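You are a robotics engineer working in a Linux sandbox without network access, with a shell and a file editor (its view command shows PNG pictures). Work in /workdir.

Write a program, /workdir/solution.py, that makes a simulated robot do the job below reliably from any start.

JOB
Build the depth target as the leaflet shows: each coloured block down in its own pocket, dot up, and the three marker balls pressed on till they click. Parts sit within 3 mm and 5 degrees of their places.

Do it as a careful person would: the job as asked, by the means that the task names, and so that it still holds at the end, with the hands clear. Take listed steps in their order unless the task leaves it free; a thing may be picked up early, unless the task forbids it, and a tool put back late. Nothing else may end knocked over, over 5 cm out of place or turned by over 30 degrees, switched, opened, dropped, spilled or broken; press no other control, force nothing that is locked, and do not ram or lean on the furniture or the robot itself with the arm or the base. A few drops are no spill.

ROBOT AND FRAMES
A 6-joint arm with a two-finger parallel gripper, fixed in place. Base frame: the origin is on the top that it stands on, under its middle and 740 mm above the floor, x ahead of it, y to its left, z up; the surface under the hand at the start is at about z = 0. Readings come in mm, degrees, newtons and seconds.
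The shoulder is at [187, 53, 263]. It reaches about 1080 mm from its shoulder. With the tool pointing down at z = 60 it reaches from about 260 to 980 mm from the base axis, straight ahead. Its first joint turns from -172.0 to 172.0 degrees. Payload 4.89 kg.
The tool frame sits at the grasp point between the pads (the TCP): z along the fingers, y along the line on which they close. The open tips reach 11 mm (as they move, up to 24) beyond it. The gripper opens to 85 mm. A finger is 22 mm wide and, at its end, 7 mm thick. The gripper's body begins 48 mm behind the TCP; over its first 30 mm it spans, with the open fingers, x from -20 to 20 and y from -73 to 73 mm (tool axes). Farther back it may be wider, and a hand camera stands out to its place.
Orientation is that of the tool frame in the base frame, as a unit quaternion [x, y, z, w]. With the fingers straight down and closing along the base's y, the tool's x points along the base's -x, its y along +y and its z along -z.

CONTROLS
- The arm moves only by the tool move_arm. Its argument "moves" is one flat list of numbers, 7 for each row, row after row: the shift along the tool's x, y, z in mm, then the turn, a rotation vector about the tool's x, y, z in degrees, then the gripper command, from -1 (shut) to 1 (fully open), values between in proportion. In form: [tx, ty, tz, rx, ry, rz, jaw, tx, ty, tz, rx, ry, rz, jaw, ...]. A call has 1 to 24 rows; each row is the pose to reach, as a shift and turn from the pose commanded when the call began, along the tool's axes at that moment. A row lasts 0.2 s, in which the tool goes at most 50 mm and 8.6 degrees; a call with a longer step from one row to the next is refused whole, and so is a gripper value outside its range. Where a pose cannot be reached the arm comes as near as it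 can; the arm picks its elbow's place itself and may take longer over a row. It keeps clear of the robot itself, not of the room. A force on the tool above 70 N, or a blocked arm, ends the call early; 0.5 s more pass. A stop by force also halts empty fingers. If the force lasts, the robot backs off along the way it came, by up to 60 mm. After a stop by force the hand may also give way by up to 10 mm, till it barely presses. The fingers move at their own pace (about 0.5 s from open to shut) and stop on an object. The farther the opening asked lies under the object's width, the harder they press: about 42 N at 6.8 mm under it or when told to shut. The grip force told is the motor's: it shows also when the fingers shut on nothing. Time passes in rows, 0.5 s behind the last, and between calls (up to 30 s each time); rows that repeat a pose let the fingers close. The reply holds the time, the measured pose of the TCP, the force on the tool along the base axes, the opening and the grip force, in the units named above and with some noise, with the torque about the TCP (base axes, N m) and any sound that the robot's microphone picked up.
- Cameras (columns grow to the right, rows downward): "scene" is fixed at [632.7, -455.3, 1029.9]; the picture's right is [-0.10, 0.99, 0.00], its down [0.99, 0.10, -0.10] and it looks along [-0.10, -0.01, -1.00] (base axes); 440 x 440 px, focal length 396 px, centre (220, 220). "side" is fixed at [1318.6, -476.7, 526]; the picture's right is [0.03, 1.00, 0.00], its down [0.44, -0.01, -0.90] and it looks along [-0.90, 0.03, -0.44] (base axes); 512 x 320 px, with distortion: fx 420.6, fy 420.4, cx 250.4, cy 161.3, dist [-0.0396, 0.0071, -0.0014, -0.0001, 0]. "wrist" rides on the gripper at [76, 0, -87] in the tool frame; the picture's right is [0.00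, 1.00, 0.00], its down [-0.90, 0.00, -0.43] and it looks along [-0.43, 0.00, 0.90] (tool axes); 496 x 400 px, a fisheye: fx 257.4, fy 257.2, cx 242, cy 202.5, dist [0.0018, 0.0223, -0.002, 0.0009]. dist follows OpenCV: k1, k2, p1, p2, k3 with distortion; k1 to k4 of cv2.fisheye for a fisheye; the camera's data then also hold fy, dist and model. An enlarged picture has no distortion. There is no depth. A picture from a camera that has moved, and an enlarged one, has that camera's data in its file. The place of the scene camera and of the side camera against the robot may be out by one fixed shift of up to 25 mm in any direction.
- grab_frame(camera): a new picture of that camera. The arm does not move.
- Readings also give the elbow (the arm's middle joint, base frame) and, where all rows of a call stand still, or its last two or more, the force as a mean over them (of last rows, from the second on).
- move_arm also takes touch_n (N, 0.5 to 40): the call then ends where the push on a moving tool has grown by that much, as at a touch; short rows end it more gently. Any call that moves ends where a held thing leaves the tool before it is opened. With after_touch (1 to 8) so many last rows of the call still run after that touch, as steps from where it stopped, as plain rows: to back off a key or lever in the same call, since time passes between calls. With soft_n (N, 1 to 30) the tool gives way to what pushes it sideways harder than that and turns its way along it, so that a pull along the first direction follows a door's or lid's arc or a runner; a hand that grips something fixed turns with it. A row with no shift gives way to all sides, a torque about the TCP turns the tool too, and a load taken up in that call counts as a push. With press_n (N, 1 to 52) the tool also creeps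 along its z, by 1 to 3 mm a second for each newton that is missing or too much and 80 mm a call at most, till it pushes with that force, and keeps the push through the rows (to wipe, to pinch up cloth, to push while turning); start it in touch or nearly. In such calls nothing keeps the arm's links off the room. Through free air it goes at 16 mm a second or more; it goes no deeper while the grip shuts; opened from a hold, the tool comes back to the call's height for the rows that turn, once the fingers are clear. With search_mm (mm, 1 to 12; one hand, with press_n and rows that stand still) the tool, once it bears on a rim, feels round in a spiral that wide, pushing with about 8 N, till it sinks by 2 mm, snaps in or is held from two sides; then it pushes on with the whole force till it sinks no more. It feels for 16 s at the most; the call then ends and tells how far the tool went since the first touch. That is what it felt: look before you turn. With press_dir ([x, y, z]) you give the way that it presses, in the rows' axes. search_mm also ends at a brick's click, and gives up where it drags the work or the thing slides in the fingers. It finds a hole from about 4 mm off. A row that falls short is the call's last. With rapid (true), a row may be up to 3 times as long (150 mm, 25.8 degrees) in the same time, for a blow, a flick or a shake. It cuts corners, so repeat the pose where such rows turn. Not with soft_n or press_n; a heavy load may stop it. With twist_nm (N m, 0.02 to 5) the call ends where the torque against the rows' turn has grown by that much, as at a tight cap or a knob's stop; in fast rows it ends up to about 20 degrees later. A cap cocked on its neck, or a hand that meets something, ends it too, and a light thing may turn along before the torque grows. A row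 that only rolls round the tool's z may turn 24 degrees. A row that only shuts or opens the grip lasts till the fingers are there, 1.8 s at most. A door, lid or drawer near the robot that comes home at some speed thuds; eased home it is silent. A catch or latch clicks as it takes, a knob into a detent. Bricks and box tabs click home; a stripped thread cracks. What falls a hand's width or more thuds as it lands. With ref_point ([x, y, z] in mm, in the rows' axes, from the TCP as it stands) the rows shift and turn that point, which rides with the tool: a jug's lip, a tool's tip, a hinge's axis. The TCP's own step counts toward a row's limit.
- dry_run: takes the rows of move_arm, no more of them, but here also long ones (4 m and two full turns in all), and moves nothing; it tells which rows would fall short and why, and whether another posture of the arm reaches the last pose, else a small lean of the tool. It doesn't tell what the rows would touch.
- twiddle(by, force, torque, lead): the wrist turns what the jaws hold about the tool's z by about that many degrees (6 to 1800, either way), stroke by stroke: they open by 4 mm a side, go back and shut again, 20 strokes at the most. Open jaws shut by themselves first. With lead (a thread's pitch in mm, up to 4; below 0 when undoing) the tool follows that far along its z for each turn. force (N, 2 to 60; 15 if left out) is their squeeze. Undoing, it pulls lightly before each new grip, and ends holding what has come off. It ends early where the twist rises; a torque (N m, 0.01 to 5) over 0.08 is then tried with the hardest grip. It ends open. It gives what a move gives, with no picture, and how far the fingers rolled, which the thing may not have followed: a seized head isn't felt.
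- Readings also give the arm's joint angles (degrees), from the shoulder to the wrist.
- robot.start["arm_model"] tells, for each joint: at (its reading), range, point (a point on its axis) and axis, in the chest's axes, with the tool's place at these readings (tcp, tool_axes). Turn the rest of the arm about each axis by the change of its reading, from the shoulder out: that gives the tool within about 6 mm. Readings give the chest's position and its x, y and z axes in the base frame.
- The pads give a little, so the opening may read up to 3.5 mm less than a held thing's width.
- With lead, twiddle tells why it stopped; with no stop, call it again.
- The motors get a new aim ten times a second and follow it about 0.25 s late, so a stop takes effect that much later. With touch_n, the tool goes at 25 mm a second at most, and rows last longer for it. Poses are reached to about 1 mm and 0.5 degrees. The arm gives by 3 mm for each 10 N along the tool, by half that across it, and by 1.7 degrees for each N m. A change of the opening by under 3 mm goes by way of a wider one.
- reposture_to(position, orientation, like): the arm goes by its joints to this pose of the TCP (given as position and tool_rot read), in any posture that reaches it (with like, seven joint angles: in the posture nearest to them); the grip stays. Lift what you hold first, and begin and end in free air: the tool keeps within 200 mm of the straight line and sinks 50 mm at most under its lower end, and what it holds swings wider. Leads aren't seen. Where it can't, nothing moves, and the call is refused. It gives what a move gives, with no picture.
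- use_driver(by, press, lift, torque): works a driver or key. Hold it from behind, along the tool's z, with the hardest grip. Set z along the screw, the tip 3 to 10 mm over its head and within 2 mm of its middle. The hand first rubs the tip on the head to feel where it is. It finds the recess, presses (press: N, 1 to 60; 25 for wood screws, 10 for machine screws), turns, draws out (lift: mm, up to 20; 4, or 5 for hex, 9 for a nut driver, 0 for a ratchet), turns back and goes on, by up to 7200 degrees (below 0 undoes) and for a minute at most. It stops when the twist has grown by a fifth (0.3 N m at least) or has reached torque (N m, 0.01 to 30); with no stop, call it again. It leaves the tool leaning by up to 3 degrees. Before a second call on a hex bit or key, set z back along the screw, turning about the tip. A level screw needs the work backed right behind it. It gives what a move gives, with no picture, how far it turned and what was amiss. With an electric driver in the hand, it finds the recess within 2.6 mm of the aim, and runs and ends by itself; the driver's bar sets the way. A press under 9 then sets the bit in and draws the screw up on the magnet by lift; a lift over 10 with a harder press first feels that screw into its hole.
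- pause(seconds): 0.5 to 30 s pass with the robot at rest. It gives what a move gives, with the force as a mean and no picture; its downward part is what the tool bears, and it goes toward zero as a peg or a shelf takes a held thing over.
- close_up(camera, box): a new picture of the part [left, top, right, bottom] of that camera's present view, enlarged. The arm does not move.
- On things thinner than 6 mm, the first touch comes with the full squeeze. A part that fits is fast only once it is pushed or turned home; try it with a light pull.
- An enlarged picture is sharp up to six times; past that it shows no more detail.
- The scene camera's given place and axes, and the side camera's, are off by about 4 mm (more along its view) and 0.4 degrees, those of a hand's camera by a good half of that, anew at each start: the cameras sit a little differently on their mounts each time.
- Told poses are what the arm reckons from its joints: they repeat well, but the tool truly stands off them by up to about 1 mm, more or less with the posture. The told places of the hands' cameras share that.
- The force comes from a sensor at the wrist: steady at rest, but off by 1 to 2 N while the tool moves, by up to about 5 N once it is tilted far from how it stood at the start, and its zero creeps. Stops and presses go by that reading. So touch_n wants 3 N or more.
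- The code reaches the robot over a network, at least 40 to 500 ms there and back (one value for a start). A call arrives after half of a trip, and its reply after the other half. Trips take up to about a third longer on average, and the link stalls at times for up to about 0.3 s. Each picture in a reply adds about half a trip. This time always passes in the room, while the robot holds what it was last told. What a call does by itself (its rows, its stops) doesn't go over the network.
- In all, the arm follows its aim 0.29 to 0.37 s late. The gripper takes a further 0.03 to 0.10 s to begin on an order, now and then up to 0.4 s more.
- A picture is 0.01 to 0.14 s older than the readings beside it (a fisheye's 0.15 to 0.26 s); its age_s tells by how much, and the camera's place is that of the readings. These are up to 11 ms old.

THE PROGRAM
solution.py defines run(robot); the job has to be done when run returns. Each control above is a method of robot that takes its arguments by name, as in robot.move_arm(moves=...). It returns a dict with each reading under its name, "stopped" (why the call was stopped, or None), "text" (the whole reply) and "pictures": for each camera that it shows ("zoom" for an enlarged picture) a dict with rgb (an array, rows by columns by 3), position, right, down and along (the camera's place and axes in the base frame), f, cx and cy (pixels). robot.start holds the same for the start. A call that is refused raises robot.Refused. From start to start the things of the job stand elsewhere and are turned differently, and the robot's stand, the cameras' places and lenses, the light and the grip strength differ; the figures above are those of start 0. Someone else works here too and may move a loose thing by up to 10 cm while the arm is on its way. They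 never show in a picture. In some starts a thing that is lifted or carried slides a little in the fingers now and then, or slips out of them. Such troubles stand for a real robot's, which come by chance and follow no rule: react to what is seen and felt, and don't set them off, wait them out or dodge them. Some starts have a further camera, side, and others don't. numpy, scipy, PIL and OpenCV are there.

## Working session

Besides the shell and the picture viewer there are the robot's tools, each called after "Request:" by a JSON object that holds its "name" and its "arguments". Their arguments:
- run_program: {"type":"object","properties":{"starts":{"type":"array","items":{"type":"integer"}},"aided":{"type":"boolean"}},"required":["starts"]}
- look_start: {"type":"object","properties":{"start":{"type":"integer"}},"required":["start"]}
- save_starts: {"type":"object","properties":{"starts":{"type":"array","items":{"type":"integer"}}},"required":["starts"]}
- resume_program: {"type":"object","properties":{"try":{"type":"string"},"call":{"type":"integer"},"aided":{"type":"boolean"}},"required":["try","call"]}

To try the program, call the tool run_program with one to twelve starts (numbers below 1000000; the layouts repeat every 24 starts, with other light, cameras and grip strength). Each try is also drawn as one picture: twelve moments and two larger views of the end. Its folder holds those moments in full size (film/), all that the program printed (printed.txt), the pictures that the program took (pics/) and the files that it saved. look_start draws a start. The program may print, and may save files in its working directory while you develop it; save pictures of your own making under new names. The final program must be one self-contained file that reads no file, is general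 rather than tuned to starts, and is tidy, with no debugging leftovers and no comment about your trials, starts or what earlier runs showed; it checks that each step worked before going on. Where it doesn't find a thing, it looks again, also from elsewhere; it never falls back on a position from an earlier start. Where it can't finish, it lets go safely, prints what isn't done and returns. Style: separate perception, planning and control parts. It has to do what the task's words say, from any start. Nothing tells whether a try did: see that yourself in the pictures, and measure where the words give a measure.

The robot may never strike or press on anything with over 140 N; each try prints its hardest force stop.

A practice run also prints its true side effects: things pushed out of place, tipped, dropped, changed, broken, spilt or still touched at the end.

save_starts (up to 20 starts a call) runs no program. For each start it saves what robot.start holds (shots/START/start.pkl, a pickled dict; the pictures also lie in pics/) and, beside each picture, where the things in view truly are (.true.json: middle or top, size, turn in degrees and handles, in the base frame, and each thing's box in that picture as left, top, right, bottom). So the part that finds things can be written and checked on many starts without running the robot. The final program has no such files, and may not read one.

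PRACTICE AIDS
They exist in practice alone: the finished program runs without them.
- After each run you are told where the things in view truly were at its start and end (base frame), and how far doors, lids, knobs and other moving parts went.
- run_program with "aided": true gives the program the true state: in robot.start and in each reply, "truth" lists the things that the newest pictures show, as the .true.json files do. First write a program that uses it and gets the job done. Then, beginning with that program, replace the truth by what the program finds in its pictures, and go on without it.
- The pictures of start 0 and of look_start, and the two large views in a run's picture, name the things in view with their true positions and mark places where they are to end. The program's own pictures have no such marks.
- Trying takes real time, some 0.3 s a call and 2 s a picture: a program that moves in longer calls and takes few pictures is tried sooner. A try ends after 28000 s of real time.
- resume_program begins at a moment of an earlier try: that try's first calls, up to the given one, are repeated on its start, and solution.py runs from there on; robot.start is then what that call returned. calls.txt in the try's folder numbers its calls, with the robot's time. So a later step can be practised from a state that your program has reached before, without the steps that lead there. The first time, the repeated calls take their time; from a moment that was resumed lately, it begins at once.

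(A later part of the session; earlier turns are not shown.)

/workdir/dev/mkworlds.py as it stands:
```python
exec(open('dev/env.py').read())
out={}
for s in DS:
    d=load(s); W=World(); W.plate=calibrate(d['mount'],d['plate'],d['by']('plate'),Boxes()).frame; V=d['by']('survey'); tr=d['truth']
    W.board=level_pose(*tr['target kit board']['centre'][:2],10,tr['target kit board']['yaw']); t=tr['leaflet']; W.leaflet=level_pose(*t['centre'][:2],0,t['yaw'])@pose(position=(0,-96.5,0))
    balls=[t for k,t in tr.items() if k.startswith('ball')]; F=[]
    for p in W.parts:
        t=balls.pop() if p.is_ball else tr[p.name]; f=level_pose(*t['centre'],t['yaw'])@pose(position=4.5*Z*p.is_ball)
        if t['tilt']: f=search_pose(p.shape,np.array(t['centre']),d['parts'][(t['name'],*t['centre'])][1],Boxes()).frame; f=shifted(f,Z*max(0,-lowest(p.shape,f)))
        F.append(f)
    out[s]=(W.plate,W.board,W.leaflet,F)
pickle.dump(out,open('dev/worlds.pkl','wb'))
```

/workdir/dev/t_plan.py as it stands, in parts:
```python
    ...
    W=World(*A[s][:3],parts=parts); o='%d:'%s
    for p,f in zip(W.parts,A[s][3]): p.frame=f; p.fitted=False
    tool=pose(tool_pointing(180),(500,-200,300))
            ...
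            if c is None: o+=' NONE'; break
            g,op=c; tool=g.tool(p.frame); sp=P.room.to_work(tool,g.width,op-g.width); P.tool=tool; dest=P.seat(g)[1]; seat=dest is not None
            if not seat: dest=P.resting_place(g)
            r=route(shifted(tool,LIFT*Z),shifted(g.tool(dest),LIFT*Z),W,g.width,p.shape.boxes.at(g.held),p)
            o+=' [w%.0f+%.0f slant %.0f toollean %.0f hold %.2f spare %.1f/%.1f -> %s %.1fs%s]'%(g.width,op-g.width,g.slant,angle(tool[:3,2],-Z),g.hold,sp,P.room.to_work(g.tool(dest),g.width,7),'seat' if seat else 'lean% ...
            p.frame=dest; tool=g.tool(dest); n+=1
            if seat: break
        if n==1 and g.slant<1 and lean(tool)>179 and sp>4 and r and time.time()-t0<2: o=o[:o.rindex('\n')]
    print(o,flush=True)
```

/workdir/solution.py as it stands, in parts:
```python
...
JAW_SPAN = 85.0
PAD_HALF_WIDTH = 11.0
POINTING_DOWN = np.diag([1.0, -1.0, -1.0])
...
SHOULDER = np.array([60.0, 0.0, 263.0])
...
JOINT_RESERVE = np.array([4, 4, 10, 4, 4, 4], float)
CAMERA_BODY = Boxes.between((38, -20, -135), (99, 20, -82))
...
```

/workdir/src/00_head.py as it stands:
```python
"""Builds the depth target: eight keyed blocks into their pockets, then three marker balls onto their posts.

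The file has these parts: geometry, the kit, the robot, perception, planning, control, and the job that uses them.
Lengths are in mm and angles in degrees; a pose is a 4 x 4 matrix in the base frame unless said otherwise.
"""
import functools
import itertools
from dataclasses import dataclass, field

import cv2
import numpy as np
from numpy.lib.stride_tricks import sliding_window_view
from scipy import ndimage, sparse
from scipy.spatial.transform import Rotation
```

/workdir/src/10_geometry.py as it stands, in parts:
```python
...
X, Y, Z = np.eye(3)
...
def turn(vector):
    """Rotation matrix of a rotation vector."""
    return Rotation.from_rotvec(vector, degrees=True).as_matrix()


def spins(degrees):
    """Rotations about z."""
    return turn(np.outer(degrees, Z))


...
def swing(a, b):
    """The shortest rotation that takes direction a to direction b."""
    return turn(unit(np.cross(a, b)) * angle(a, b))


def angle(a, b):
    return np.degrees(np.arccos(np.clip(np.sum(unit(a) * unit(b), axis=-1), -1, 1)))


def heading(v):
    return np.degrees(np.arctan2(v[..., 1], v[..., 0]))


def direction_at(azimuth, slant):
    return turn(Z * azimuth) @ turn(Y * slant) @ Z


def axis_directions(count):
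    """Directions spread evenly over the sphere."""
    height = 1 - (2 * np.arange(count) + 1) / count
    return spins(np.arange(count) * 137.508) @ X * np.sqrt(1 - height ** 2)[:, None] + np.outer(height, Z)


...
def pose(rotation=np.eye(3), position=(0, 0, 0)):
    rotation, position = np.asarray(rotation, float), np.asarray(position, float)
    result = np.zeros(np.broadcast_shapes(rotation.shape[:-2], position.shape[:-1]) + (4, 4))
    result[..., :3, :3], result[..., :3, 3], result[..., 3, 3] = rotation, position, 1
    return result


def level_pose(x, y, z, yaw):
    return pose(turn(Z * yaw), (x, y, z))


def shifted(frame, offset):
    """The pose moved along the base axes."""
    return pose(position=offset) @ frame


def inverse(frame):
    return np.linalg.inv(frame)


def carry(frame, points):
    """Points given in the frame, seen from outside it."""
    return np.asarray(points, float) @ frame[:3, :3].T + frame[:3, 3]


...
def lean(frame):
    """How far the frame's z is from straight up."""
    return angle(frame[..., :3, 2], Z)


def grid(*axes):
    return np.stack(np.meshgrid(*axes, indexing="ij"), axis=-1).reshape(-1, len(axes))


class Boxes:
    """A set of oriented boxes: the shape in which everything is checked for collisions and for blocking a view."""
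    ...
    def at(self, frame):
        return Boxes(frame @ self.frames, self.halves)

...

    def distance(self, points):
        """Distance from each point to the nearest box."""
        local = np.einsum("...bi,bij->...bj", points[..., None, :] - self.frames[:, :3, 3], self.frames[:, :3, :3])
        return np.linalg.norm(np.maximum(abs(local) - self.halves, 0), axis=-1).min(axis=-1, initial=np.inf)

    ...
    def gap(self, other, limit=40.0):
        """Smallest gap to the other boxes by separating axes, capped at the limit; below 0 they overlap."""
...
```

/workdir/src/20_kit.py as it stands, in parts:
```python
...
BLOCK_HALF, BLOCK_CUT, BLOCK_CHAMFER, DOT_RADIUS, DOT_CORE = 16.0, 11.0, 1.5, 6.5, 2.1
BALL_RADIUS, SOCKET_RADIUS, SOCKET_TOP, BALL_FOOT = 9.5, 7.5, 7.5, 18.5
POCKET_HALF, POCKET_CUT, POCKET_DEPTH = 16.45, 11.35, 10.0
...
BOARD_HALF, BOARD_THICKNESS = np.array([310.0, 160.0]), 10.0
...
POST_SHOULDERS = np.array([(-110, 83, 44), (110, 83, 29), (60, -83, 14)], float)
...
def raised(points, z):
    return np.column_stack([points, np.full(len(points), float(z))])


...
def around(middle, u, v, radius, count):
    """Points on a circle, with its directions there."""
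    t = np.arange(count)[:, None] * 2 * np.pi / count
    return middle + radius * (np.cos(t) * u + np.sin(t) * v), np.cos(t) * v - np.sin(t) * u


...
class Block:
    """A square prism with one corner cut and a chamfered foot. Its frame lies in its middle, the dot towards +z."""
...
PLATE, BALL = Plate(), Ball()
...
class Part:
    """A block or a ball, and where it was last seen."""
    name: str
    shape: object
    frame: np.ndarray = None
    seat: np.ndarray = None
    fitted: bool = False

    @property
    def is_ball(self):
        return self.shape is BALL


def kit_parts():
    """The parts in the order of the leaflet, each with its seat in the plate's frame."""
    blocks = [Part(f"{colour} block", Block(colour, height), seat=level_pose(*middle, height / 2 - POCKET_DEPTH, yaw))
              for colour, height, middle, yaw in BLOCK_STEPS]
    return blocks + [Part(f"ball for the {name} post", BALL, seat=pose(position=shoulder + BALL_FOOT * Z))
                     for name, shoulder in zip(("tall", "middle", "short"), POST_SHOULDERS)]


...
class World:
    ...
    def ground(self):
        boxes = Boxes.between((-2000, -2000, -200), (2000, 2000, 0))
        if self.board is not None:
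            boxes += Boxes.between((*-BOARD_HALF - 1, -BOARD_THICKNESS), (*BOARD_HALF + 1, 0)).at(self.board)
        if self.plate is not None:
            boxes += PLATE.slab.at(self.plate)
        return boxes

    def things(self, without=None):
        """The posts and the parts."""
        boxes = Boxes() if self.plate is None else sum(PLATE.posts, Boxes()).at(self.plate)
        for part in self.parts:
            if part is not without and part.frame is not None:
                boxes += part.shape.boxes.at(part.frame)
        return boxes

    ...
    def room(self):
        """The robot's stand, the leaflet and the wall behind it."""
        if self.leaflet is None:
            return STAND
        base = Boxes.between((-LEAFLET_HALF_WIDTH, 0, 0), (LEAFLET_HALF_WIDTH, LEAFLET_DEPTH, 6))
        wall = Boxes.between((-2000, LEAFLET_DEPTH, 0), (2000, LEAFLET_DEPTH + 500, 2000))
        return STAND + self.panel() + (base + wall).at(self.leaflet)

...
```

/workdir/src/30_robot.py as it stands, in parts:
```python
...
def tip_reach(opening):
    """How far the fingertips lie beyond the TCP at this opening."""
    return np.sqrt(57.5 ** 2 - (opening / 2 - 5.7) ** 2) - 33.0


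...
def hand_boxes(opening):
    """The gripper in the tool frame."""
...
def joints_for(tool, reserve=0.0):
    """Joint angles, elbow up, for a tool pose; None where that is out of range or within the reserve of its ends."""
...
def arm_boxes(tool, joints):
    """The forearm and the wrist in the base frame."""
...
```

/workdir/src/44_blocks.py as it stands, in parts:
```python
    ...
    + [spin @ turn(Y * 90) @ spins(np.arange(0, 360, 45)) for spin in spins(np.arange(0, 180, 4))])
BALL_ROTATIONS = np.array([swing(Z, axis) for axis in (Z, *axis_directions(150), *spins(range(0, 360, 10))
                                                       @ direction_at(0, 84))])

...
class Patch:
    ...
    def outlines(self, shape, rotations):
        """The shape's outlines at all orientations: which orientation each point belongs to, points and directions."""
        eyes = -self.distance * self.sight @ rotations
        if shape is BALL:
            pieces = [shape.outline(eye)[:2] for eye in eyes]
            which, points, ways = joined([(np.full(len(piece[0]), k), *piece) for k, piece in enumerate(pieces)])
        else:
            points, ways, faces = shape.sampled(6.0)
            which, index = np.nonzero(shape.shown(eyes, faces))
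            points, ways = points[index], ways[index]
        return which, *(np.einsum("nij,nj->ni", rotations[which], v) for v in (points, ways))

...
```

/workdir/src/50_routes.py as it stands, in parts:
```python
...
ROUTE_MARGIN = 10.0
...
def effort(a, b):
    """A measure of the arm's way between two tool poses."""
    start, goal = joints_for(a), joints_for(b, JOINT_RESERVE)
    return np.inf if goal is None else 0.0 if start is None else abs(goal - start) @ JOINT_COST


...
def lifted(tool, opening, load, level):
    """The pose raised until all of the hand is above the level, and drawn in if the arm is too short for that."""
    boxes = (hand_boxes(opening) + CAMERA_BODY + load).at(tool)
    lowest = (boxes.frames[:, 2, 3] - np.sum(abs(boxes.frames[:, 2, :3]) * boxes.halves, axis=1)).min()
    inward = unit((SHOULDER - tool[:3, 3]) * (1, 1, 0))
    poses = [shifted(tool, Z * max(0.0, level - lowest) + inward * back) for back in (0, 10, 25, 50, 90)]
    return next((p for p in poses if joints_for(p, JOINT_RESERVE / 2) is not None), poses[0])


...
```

```bash
cd /workdir && cat > src/54_grasps.py <<'E'


# ======================================================================================================================
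# Planning: grasps, and where to take a part
# ======================================================================================================================

APPROACH, LIFT = 50.0, 30.0
JAW_ROOM, TIGHT_JAW_ROOM = 14.0, 7.0
GROUND_GAP, THING_GAP, AMPLE_GAP = 1.5, 2.0, 8.0
SEAT_LEAN, WORK_LEAN = 24.0, 75.0
NO_WAY = (np.inf, None)


@dataclass(eq=False)
class Grasp:
    """How a part is held: its pose in the tool frame, its width there, and how well the pads lie on it (0 to 1)."""
    held: np.ndarray
    width: float
    hold: float

    def tool(self, frame):
        """The tool's pose when the part is at this pose."""
        return frame @ inverse(self.held)

    @property
    def slant(self):
        """The angle between the tool and the part's axis; 0 for a grasp straight from its top."""
        return angle(self.held[:3, 2], -Z)


def grips(shape):
    """The ways to close on a part: axes whose y is the closing line, the width, and a measure of the hold, which takes
    a test of whether spots in the x and z of those axes lie under the pads."""
    if shape is BALL:
        disc = np.vstack([around(np.zeros(2), X[:2], Y[:2], radius, 12)[0] for radius in (3, 4.5, 6, 8, 10)])
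        return [(spin, 2 * BALL_RADIUS, lambda under: 3 * under(disc).mean() - 2) for spin in spins(range(0, 180, 20))]
    length = np.arange(BLOCK_CHAMFER + 1 - shape.foot, shape.foot, 2)
    side = grid(np.arange(1 - BLOCK_HALF, BLOCK_HALF - BLOCK_CUT, 2), length)
    ridge, end = grid((-5, 0, 5), length), grid(np.arange(-13, 12, 2), np.arange(-13, 12, 2))
    return [(turn(Z * 0), 2 * BLOCK_HALF, lambda under: under(side).sum() / 95),
            (turn(Z * 90), 2 * BLOCK_HALF, lambda under: under(side).sum() / 95),
            (turn(Z * 45), 2 * BLOCK_HALF * np.sqrt(2), lambda under: under(ridge).sum() / 55),
            (turn(X * 90), 2 * shape.foot, lambda under: under(end).sum() / 150)]


def under_pads(held, tip, spots):
    x, _, z = carry(held, np.insert(spots, 1, 0, axis=1)).T
    return (abs(x) <= PAD_HALF_WIDTH) & (z <= tip) & (z >= tip - PAD_LENGTH)


@functools.cache
def grasps(shape):
    """All grasps of a part in which the pads get a fair hold and nothing else of the hand touches it."""
    depths = (14, 11, 8, 7, 6, 5) if shape is BALL else np.arange(14, 7 - shape.foot, -2 if shape.foot < 20 else -3)
    pitches = np.arange(-100, 101, 10) if shape is BALL else np.arange(-180, 180, 10)
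    found = []
    for axes, width, measure in grips(shape):
        tip, fingers = tip_reach(width), hand_boxes(width + 1)
        for pitch, aside, depth in grid(pitches, (-4, 0, 4), depths):
            place = pose(turn(Y * pitch) @ POINTING_DOWN, (aside, 0, tip - depth))
            hold, held = min(1.0, measure(functools.partial(under_pads, place, tip))), place @ pose(axes.T)
            if hold > 0.33 and (shape is BALL or shape.boxes.at(held).gap(fingers, 2) > 0.2):
                hold -= 0.02 * abs(aside) + 0.004 * abs(depth - 5)
                found += [Grasp(pose(spin) @ held, width, hold) for spin in spins((0, 180))]
    return found


class Room:
    """Judges how much room the hand has among the things on the table."""

    def __init__(self, ground, things):
        self.ground, self.things = ground, things

    def spare(self, tool, opening):
        """Room beyond the least that the hand needs at this pose, up to an ample amount; below 0 it can't go there."""
        joints = joints_for(tool, JOINT_RESERVE)
        if joints is None:
            return -np.inf
        fingers = hand_boxes(opening).at(tool)
        spare = 2 * (fingers.gap(self.ground, AMPLE_GAP) - GROUND_GAP)
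        if spare >= 0:
            spare = min(spare, fingers.gap(self.things, AMPLE_GAP) - THING_GAP)
        if spare >= 0:
            bulk = CAMERA_BODY.at(tool) + arm_boxes(tool, joints)
            spare = min(spare, bulk.gap(self.ground + self.things, 2 * ROUTE_MARGIN) - ROUTE_MARGIN)
        return spare

    def crowding(self, tool, width, jaw_room):
        """The cost of having little room where the hand takes or leaves a part: it comes, closes or opens, and lifts."""
        spare, opening, back = np.inf, min(width + jaw_room, JAW_SPAN), -APPROACH * tool[:3, 2]
        for offset, jaws in ((0, opening), (0, width), (back, opening), (0.4 * back, opening), (LIFT * Z, width)):
            spare = min(spare, self.spare(shifted(tool, offset + 0 * Z), jaws))
            if spare < 0:
                return np.inf
        return 1.5 * (1 - spare / (AMPLE_GAP - THING_GAP)) ** 2


def ranked(options, judge, slack=0.15):
    """Yields (cost, result), the cheapest first. Options are (cost, item); judge gives an item's further cost and its
    result, and is asked only as far as needed."""
    queue = sorted((cost, number, False, item) for number, (cost, item) in enumerate(options) if cost < np.inf)
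    while queue:
        cost, number, judged, item = heapq.heappop(queue)
        if judged:
            yield cost + slack, item
        else:
            further, result = judge(item)
            if further < np.inf:
                heapq.heappush(queue, (cost + further - slack, number, True, result))


def leading_on(choices, onward, wanted, limit):
    """Of the first choices from which there is a way on, the cheapest with that way's cost."""
    totals = ((cost + onward(item), item) for cost, item in itertools.islice(choices, limit))
    found = itertools.islice((total for total in totals if total[0] < np.inf), wanted)
    return min(found, key=lambda total: total[0], default=NO_WAY)


def resting_poses(shape, upright):
    """How a part can rest on a level surface, up to a turn about the vertical."""
    if upright:
        rotations = [np.eye(3)]
    elif shape is BALL:
        rotations = turn(Y * BALL_LYING) @ spins(range(0, 360, 5))
    else:
        rotations = [swing(normal, -Z) for normal in shape.normals[:5]]
    return [pose(rotation, -lowest(shape, pose(rotation)) * Z) for rotation in rotations]


class Planner:
    """Decides how to grasp a part and where to take it: to its seat, or first to a free spot on the board, from which
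    it can be grasped better. Each choice comes as (cost, result), or as NO_WAY."""

    def __init__(self, world, part, tool):
        self.world, self.part, self.tool = world, part, tool
        self.room = Room(world.ground(), world.things(part) + world.room())
        self.room_at_seat = Room(world.ground(), world.things(part, part.post) + world.room())
        self.spots = self._free_spots()

    def _free_spots(self):
        world = self.world
        spots = carry(world.board, raised(grid(*(np.arange(35 - half, half - 34, 15) for half in BOARD_HALF)), 0))
        free = (self.room.things + PLATE.slab.at(world.plate)).distance(spots + 10 * Z)
        reach = np.linalg.norm((spots - SHOULDER)[:, :2], axis=1)
        costs = (np.maximum(85 - free, 0) / 25) ** 2 + (np.maximum(abs(reach - 610) - 140, 0) / 80) ** 2
        costs += np.linalg.norm(spots - self.part.frame[:3, 3], axis=1) / 1000
        chosen = []
        for cost, spot in sorted(zip(costs[free > 40], spots[free > 40]), key=lambda item: item[0]):
            if len(chosen) < 8 and all(np.linalg.norm(spot - other) > 40 for _, other in chosen):
                chosen.append((cost, spot))
        return chosen

    def _places(self, grasp, options, room):
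        return ranked([(cost + effort(self.tool, grasp.tool(frame)) / 800, frame) for cost, frame in options],
                      lambda frame: (room.crowding(grasp.tool(frame), grasp.width, TIGHT_JAW_ROOM), frame))

    def seat(self, grasp):
        """The part's pose in its seat."""
        if grasp.slant > SEAT_LEAN or grasp.width > 2 * BLOCK_HALF:
            return NO_WAY
        frames = self.world.plate @ self.part.seat @ pose(spins(range(0, 360, 20) if self.part.is_ball else [0]))
        return next(self._places(grasp, [(0, frame) for frame in frames], self.room_at_seat), NO_WAY)

    def resting_places(self, grasp, upright):
        """Yields poses in which to set the part down, standing or lying."""
        rest = min(resting_poses(self.part.shape, upright), key=lambda rest: grasp.tool(rest)[2, 2])
        tool = grasp.tool(rest)
        if angle(tool[:3, 2], -Z) < WORK_LEAN and hand_boxes(grasp.width).at(tool).lowest() > GROUND_GAP:
            yield from self._places(grasp, [(cost, level_pose(*spot, yaw) @ rest) for cost, spot in self.spots
                                            for yaw in range(0, 360, 30)], self.room)

    def _grasps(self, frame, slant_cost):
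        """Yields the grasps of the part at this pose, each with the opening to come with."""
        def judge(grasp):
            cost = self.room.crowding(grasp.tool(frame), grasp.width, JAW_ROOM)
            tight = self.room.crowding(grasp.tool(frame), grasp.width, TIGHT_JAW_ROOM) + 0.5 if cost > 0.5 else np.inf
            return min(cost, tight), (grasp, min(grasp.width + (JAW_ROOM if cost < tight else TIGHT_JAW_ROOM), JAW_SPAN))

        everything = grasps(self.part.shape)
        helds = np.array([grasp.held for grasp in everything])
        tools = frame @ inverse(helds)
        leans, turns = angle(tools[:, :3, 2], -Z), angle(tools[:, :3, 0], self.tool[:3, 0])
        costs = 2 * (1 - np.array([grasp.hold for grasp in everything])) + (leans / 50) ** 2 + turns / 1500
        costs += slant_cost(angle(helds[:, :3, 2], -Z))
        return ranked(zip(np.where(leans < WORK_LEAN, costs, np.inf), everything), judge)

    def grasp_to_seat(self, frame):
        choices = self._grasps(frame, lambda slant: np.where(slant < SEAT_LEAN - 3, slant / 20, np.inf))
        return leading_on(choices, lambda choice: self.seat(choice[0])[0], 8, 400)

    def grasp_to_stand(self, frame):
        choices = self._grasps(frame, lambda slant: np.where(slant < WORK_LEAN - 3, (slant / 50) ** 2, np.inf))
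        return leading_on(choices, lambda choice: next(self.resting_places(choice[0], True), NO_WAY)[0], 3, 80)

    def grasp_to_lay(self, frame):
        choices = self._grasps(frame, np.zeros_like)
        return leading_on(choices, lambda choice: next(self.resting_places(choice[0], False), NO_WAY)[0], 3, 200)

    def grasp(self):
        """The grasp with which to take the part now and the opening to come with, or None."""
        fallback = None
        for choose, bound in ((self.grasp_to_seat, 3.5), (self.grasp_to_stand, 7.0), (self.grasp_to_lay, 4.0)):
            cost, choice = choose(self.part.frame)
            if cost < bound and not (choose == self.grasp_to_lay and self.part.laid and fallback):
                return choice
            fallback = fallback or choice
        return fallback

    def resting_place(self, grasp):
        """Where to set the held part down so that it can be grasped better, standing if that can be; or None."""
        for upright, onward in ((True, self.grasp_to_seat), (False, self.grasp_to_stand)):
            for cost_on in (lambda frame: onward(frame)[0], lambda frame: 0):
                frame = leading_on(self.resting_places(grasp, upright), cost_on, 1 if upright else 4, 14)[1]
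                if frame is not None:
                    return frame
        return None
E
python - <<'E'
s=open('/workdir/src/00_head.py').read()
s=s.replace("import itertools","import heapq\nimport itertools"); open('/workdir/src/00_head.py','w').write(s)
s=open('/workdir/src/10_geometry.py').read()
s=s.replace('''    def distance(self, points):''','''    def lowest(self):
        return (self.frames[:, 2, 3] - np.sum(abs(self.frames[:, 2, :3]) * self.halves, axis=1)).min()

    def distance(self, points):''')
open('/workdir/src/10_geometry.py','w').write(s)
s=open('/workdir/src/50_routes.py').read()
s=s.replace('''    boxes = (hand_boxes(opening) + CAMERA_BODY + load).at(tool)
    lowest = (boxes.frames[:, 2, 3] - np.sum(abs(boxes.frames[:, 2, :3]) * boxes.halves, axis=1)).min()
''','''    rise = max(0.0, level - (hand_boxes(opening) + CAMERA_BODY + load).at(tool).lowest())
''').replace("Z * max(0.0, level - lowest) + inward","Z * rise + inward")
open('/workdir/src/50_routes.py','w').write(s)
s=open('/workdir/src/20_kit.py').read()
s=s.replace("BALL_RADIUS, SOCKET_RADIUS, SOCKET_TOP, BALL_FOOT = 9.5, 7.5, 7.5, 18.5","BALL_RADIUS, SOCKET_RADIUS, SOCKET_TOP, BALL_FOOT, BALL_LYING = 9.5, 7.5, 7.5, 18.5, 84.0")
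s=s.replace('''    frame: np.ndarray = None
    seat: np.ndarray = None
    fitted: bool = False
''','''    seat: np.ndarray
    post: Boxes = None
    frame: np.ndarray = None
    laid: bool = False
    fitted: bool = False
''')
s=s.replace('''Block(colour, height), seat=level_pose''','''Block(colour, height), level_pose''').replace('''BALL, seat=pose(position=shoulder + BALL_FOOT * Z))
                     for name, shoulder in zip(("tall", "middle", "short"), POST_SHOULDERS)]''','''BALL, pose(position=shoulder + BALL_FOOT * Z), post)
                     for name, shoulder, post in zip(("tall", "middle", "short"), POST_SHOULDERS, PLATE.posts)]''')
s=s.replace('''    def things(self, without=None):
        """The posts and the parts."""
        boxes = Boxes() if self.plate is None else sum(PLATE.posts, Boxes()).at(self.plate)
''','''    def things(self, without=None, without_post=None):
        """The posts and the parts."""
        posts = sum((post for post in PLATE.posts if post is not without_post), Boxes())
        boxes = Boxes() if self.plate is None else posts.at(self.plate)
''')
open('/workdir/src/20_kit.py','w').write(s)
s=open('/workdir/src/44_blocks.py').read()
s=s.replace('''BALL_ROTATIONS = np.array([swing(Z, axis) for axis in (Z, *axis_directions(150), *spins(range(0, 360, 10))
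                                                       @ direction_at(0, 84))])''','''BALL_ROTATIONS = np.array([np.eye(3), *(swing(Z, axis) for axis in axis_directions(150)),
                           *(spins(range(0, 360, 10)) @ turn(Y * BALL_LYING))])''')
s=s.replace('''    if shape is BALL:
        return best
''','''    if shape is BALL:
        axes = turn(Z * heading(best.frame[:3, 2])) @ turn(Y * lean(best.frame))
        return Fit(pose(axes, best.frame[:3, 3]), best.support)
''')
open('/workdir/src/44_blocks.py','w').write(s)
s=open('dev/t_plan.py').read()
s=s.replace("sp=P.room.to_work(tool,g.width,op-g.width)","sp=P.room.crowding(tool,g.width,op-g.width)").replace("P.room.to_work(g.tool(dest),g.width,7)","(P.room_at_seat if seat else P.room).crowding(g.tool(dest),g.width,7)").replace("g.slant<1 and lean(tool)>179 and sp>4 and r","sp<0.3 and r").replace("spare %","crowd %").replace("p.fitted=False","p.laid=False").replace("n+=1","n+=1; p.laid=lean(dest)>45")
open('dev/t_plan.py','w').write(s)
E
python dev/mkworlds.py; python dev/t_plan.py 0 2 4 6 11 14 > /tmp/a 2>&1 & python dev/t_plan.py 17 19 20 22 23 > /tmp/b 2>&1; wait; cat /tmp/a /tmp/b
```

```text
[6420, 6780, 6204, 6596, 7034, 8286, 7624, 5992, 6228, 6228, 6228] 4.1s
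0:
  ball f lean 86: NONE
2:
  white  lean 90: [w45+14 slant 120 toollean 30 hold 0.55 crowd 0.0/0.0 -> lean90 0.9s] [w45+14 slant 50 toollean 40 hold 0.56 crowd 0.1/0.0 -> lean0 0.3s] [w32+14 slant 0 toollean 0 hold 1.00 crowd 0.0/0.0 -> seat 0.1s]
  yellow lean 90: [w45+14 slant 100 toollean 10 hold 0.59 crowd 0.0/0.0 -> lean90 1.1s] [w45+14 slant 50 toollean 40 hold 0.58 crowd 0.1/0.0 -> lean0 0.2s] [w32+14 slant 0 toollean 0 hold 1.00 crowd 0.0/0.0 -> seat 0.1s]
4:
  ball f lean 84: [w19+14 slant 90 toollean 6 hold 0.50 crowd 0.2/0.2 -> lean84 2.8s] [w19+14 slant 60 toollean 24 hold 0.27 crowd 1.0/0.4 -> lean0 0.6s] [w19+14 slant 0 toollean 0 hold 0.98 crowd 0.0/0.0 -> seat 0.1s]
6:
  purple lean 0: [w32+14 slant 10 toollean 10 hold 0.74 crowd 0.0/0.0 -> lean0 0.9s] [w32+14 slant 0 toollean 0 hold 0.42 crowd 0.0/0.0 -> seat 0.4s]
  ball f lean 83: [w19+14 slant 80 toollean 3 hold 0.50 crowd 0.0/0.1 -> lean84 2.9s] [w19+14 slant 60 toollean 24 hold 0.27 crowd 1.0/0.4 -> lean0 0.6s] [w19+14 slant 0 toollean 0 hold 0.98 crowd 0.0/0.0 -> seat 0.1s]
  ball f lean 0: [w19+14 slant 30 toollean 30 hold 0.98 crowd 0.2/0.2 -> lean0 0.3s] [w19+14 slant 0 toollean 0 hold 0.98 crowd 0.0/0.0 -> seat 0.1s]
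11:
  orange lean 90: [w42+14 slant 90 toollean 20 hold 0.74 crowd 0.1/0.0 -> lean90 1.0s] [w32+14 slant 40 toollean 50 hold 0.66 crowd 0.0/0.0 -> lean0 0.3s] [w32+14 slant 0 toollean 0 hold 1.00 crowd 0.0/0.0 -> seat 0.1s]
  ball f lean 0: [w19+14 slant 0 toollean 0 hold 0.98 crowd 0.5/0.0 -> seat 0.2s]
14:
  yellow lean 21: [w32+14 slant 50 toollean 29 hold 0.90 crowd 0.0/0.0 -> lean0 0.3s] [w32+14 slant 0 toollean 0 hold 1.00 crowd 0.0/0.0 -> seat 0.1s]
  blue b lean 90: [w32+14 slant 30 toollean 60 hold 0.78 crowd 0.0/0.0 -> lean0 0.2s] [w32+14 slant 0 toollean 0 hold 1.00 crowd 0.0/0.0 -> seat 0.1s]
[6420, 6780, 6204, 6596, 7034, 8286, 7624, 5992, 6228, 6228, 6228] 4.0s
17:
  purple lean 24: [w32+14 slant 30 toollean 15 hold 0.81 crowd 0.0/0.4 -> lean0 1.6s] [w32+14 slant 0 toollean 0 hold 0.42 crowd 0.0/0.0 -> seat 0.8s]
  ball f lean 87: NONE
19:
  ball f lean 82: [w19+14 slant 80 toollean 2 hold 0.50 crowd 0.0/0.1 -> lean84 4.0s] [w19+14 slant 60 toollean 24 hold 0.27 crowd 1.0/0.4 -> lean0 0.7s] [w19+14 slant 0 toollean 0 hold 0.98 crowd 0.0/0.0 -> seat 0.1s]
20:
  white  lean 90: [w66+14 slant 90 toollean 0 hold 0.98 crowd 0.0/0.0 -> lean90 0.8s] [w32+14 slant 40 toollean 50 hold 0.66 crowd 0.0/0.0 -> lean0 0.2s] [w32+14 slant 0 toollean 0 hold 1.00 crowd 0.0/0.0 -> seat 0.1s]
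  blue b lean 90: [w32+14 slant 100 toollean 10 hold 0.66 crowd 0.0/0.0 -> lean90 0.9s] [w32+14 slant 30 toollean 60 hold 0.78 crowd 0.0/0.0 -> lean0 0.2s] [w32+14 slant 0 toollean 0 hold 1.00 crowd 0.0/0.0 -> seat 0.1s]
22:
  white  lean 90: [w32+14 slant 100 toollean 10 hold 1.00 crowd 0.0/0.0 -> lean90 0.4s] [w32+14 slant 50 toollean 40 hold 1.00 crowd 0.0/0.0 -> lean0 0.2s] [w32+14 slant 0 toollean 0 hold 1.00 crowd 0.0/0.0 -> seat 0.1s]
  ball f lean 0: [w19+14 slant 10 toollean 10 hold 0.50 crowd 1.3/0.0 -> seat 0.3s]
23:
  white  lean 90: [w32+14 slant 100 toollean 10 hold 0.73 crowd 0.1/0.1 -> lean90 1.4s] [w32+14 slant 60 toollean 30 hold 0.72 crowd 0.1/0.0 -> lean0 0.3s] [w32+14 slant 0 toollean 0 hold 1.00 crowd 0.0/0.0 -> seat 0.1s]
```

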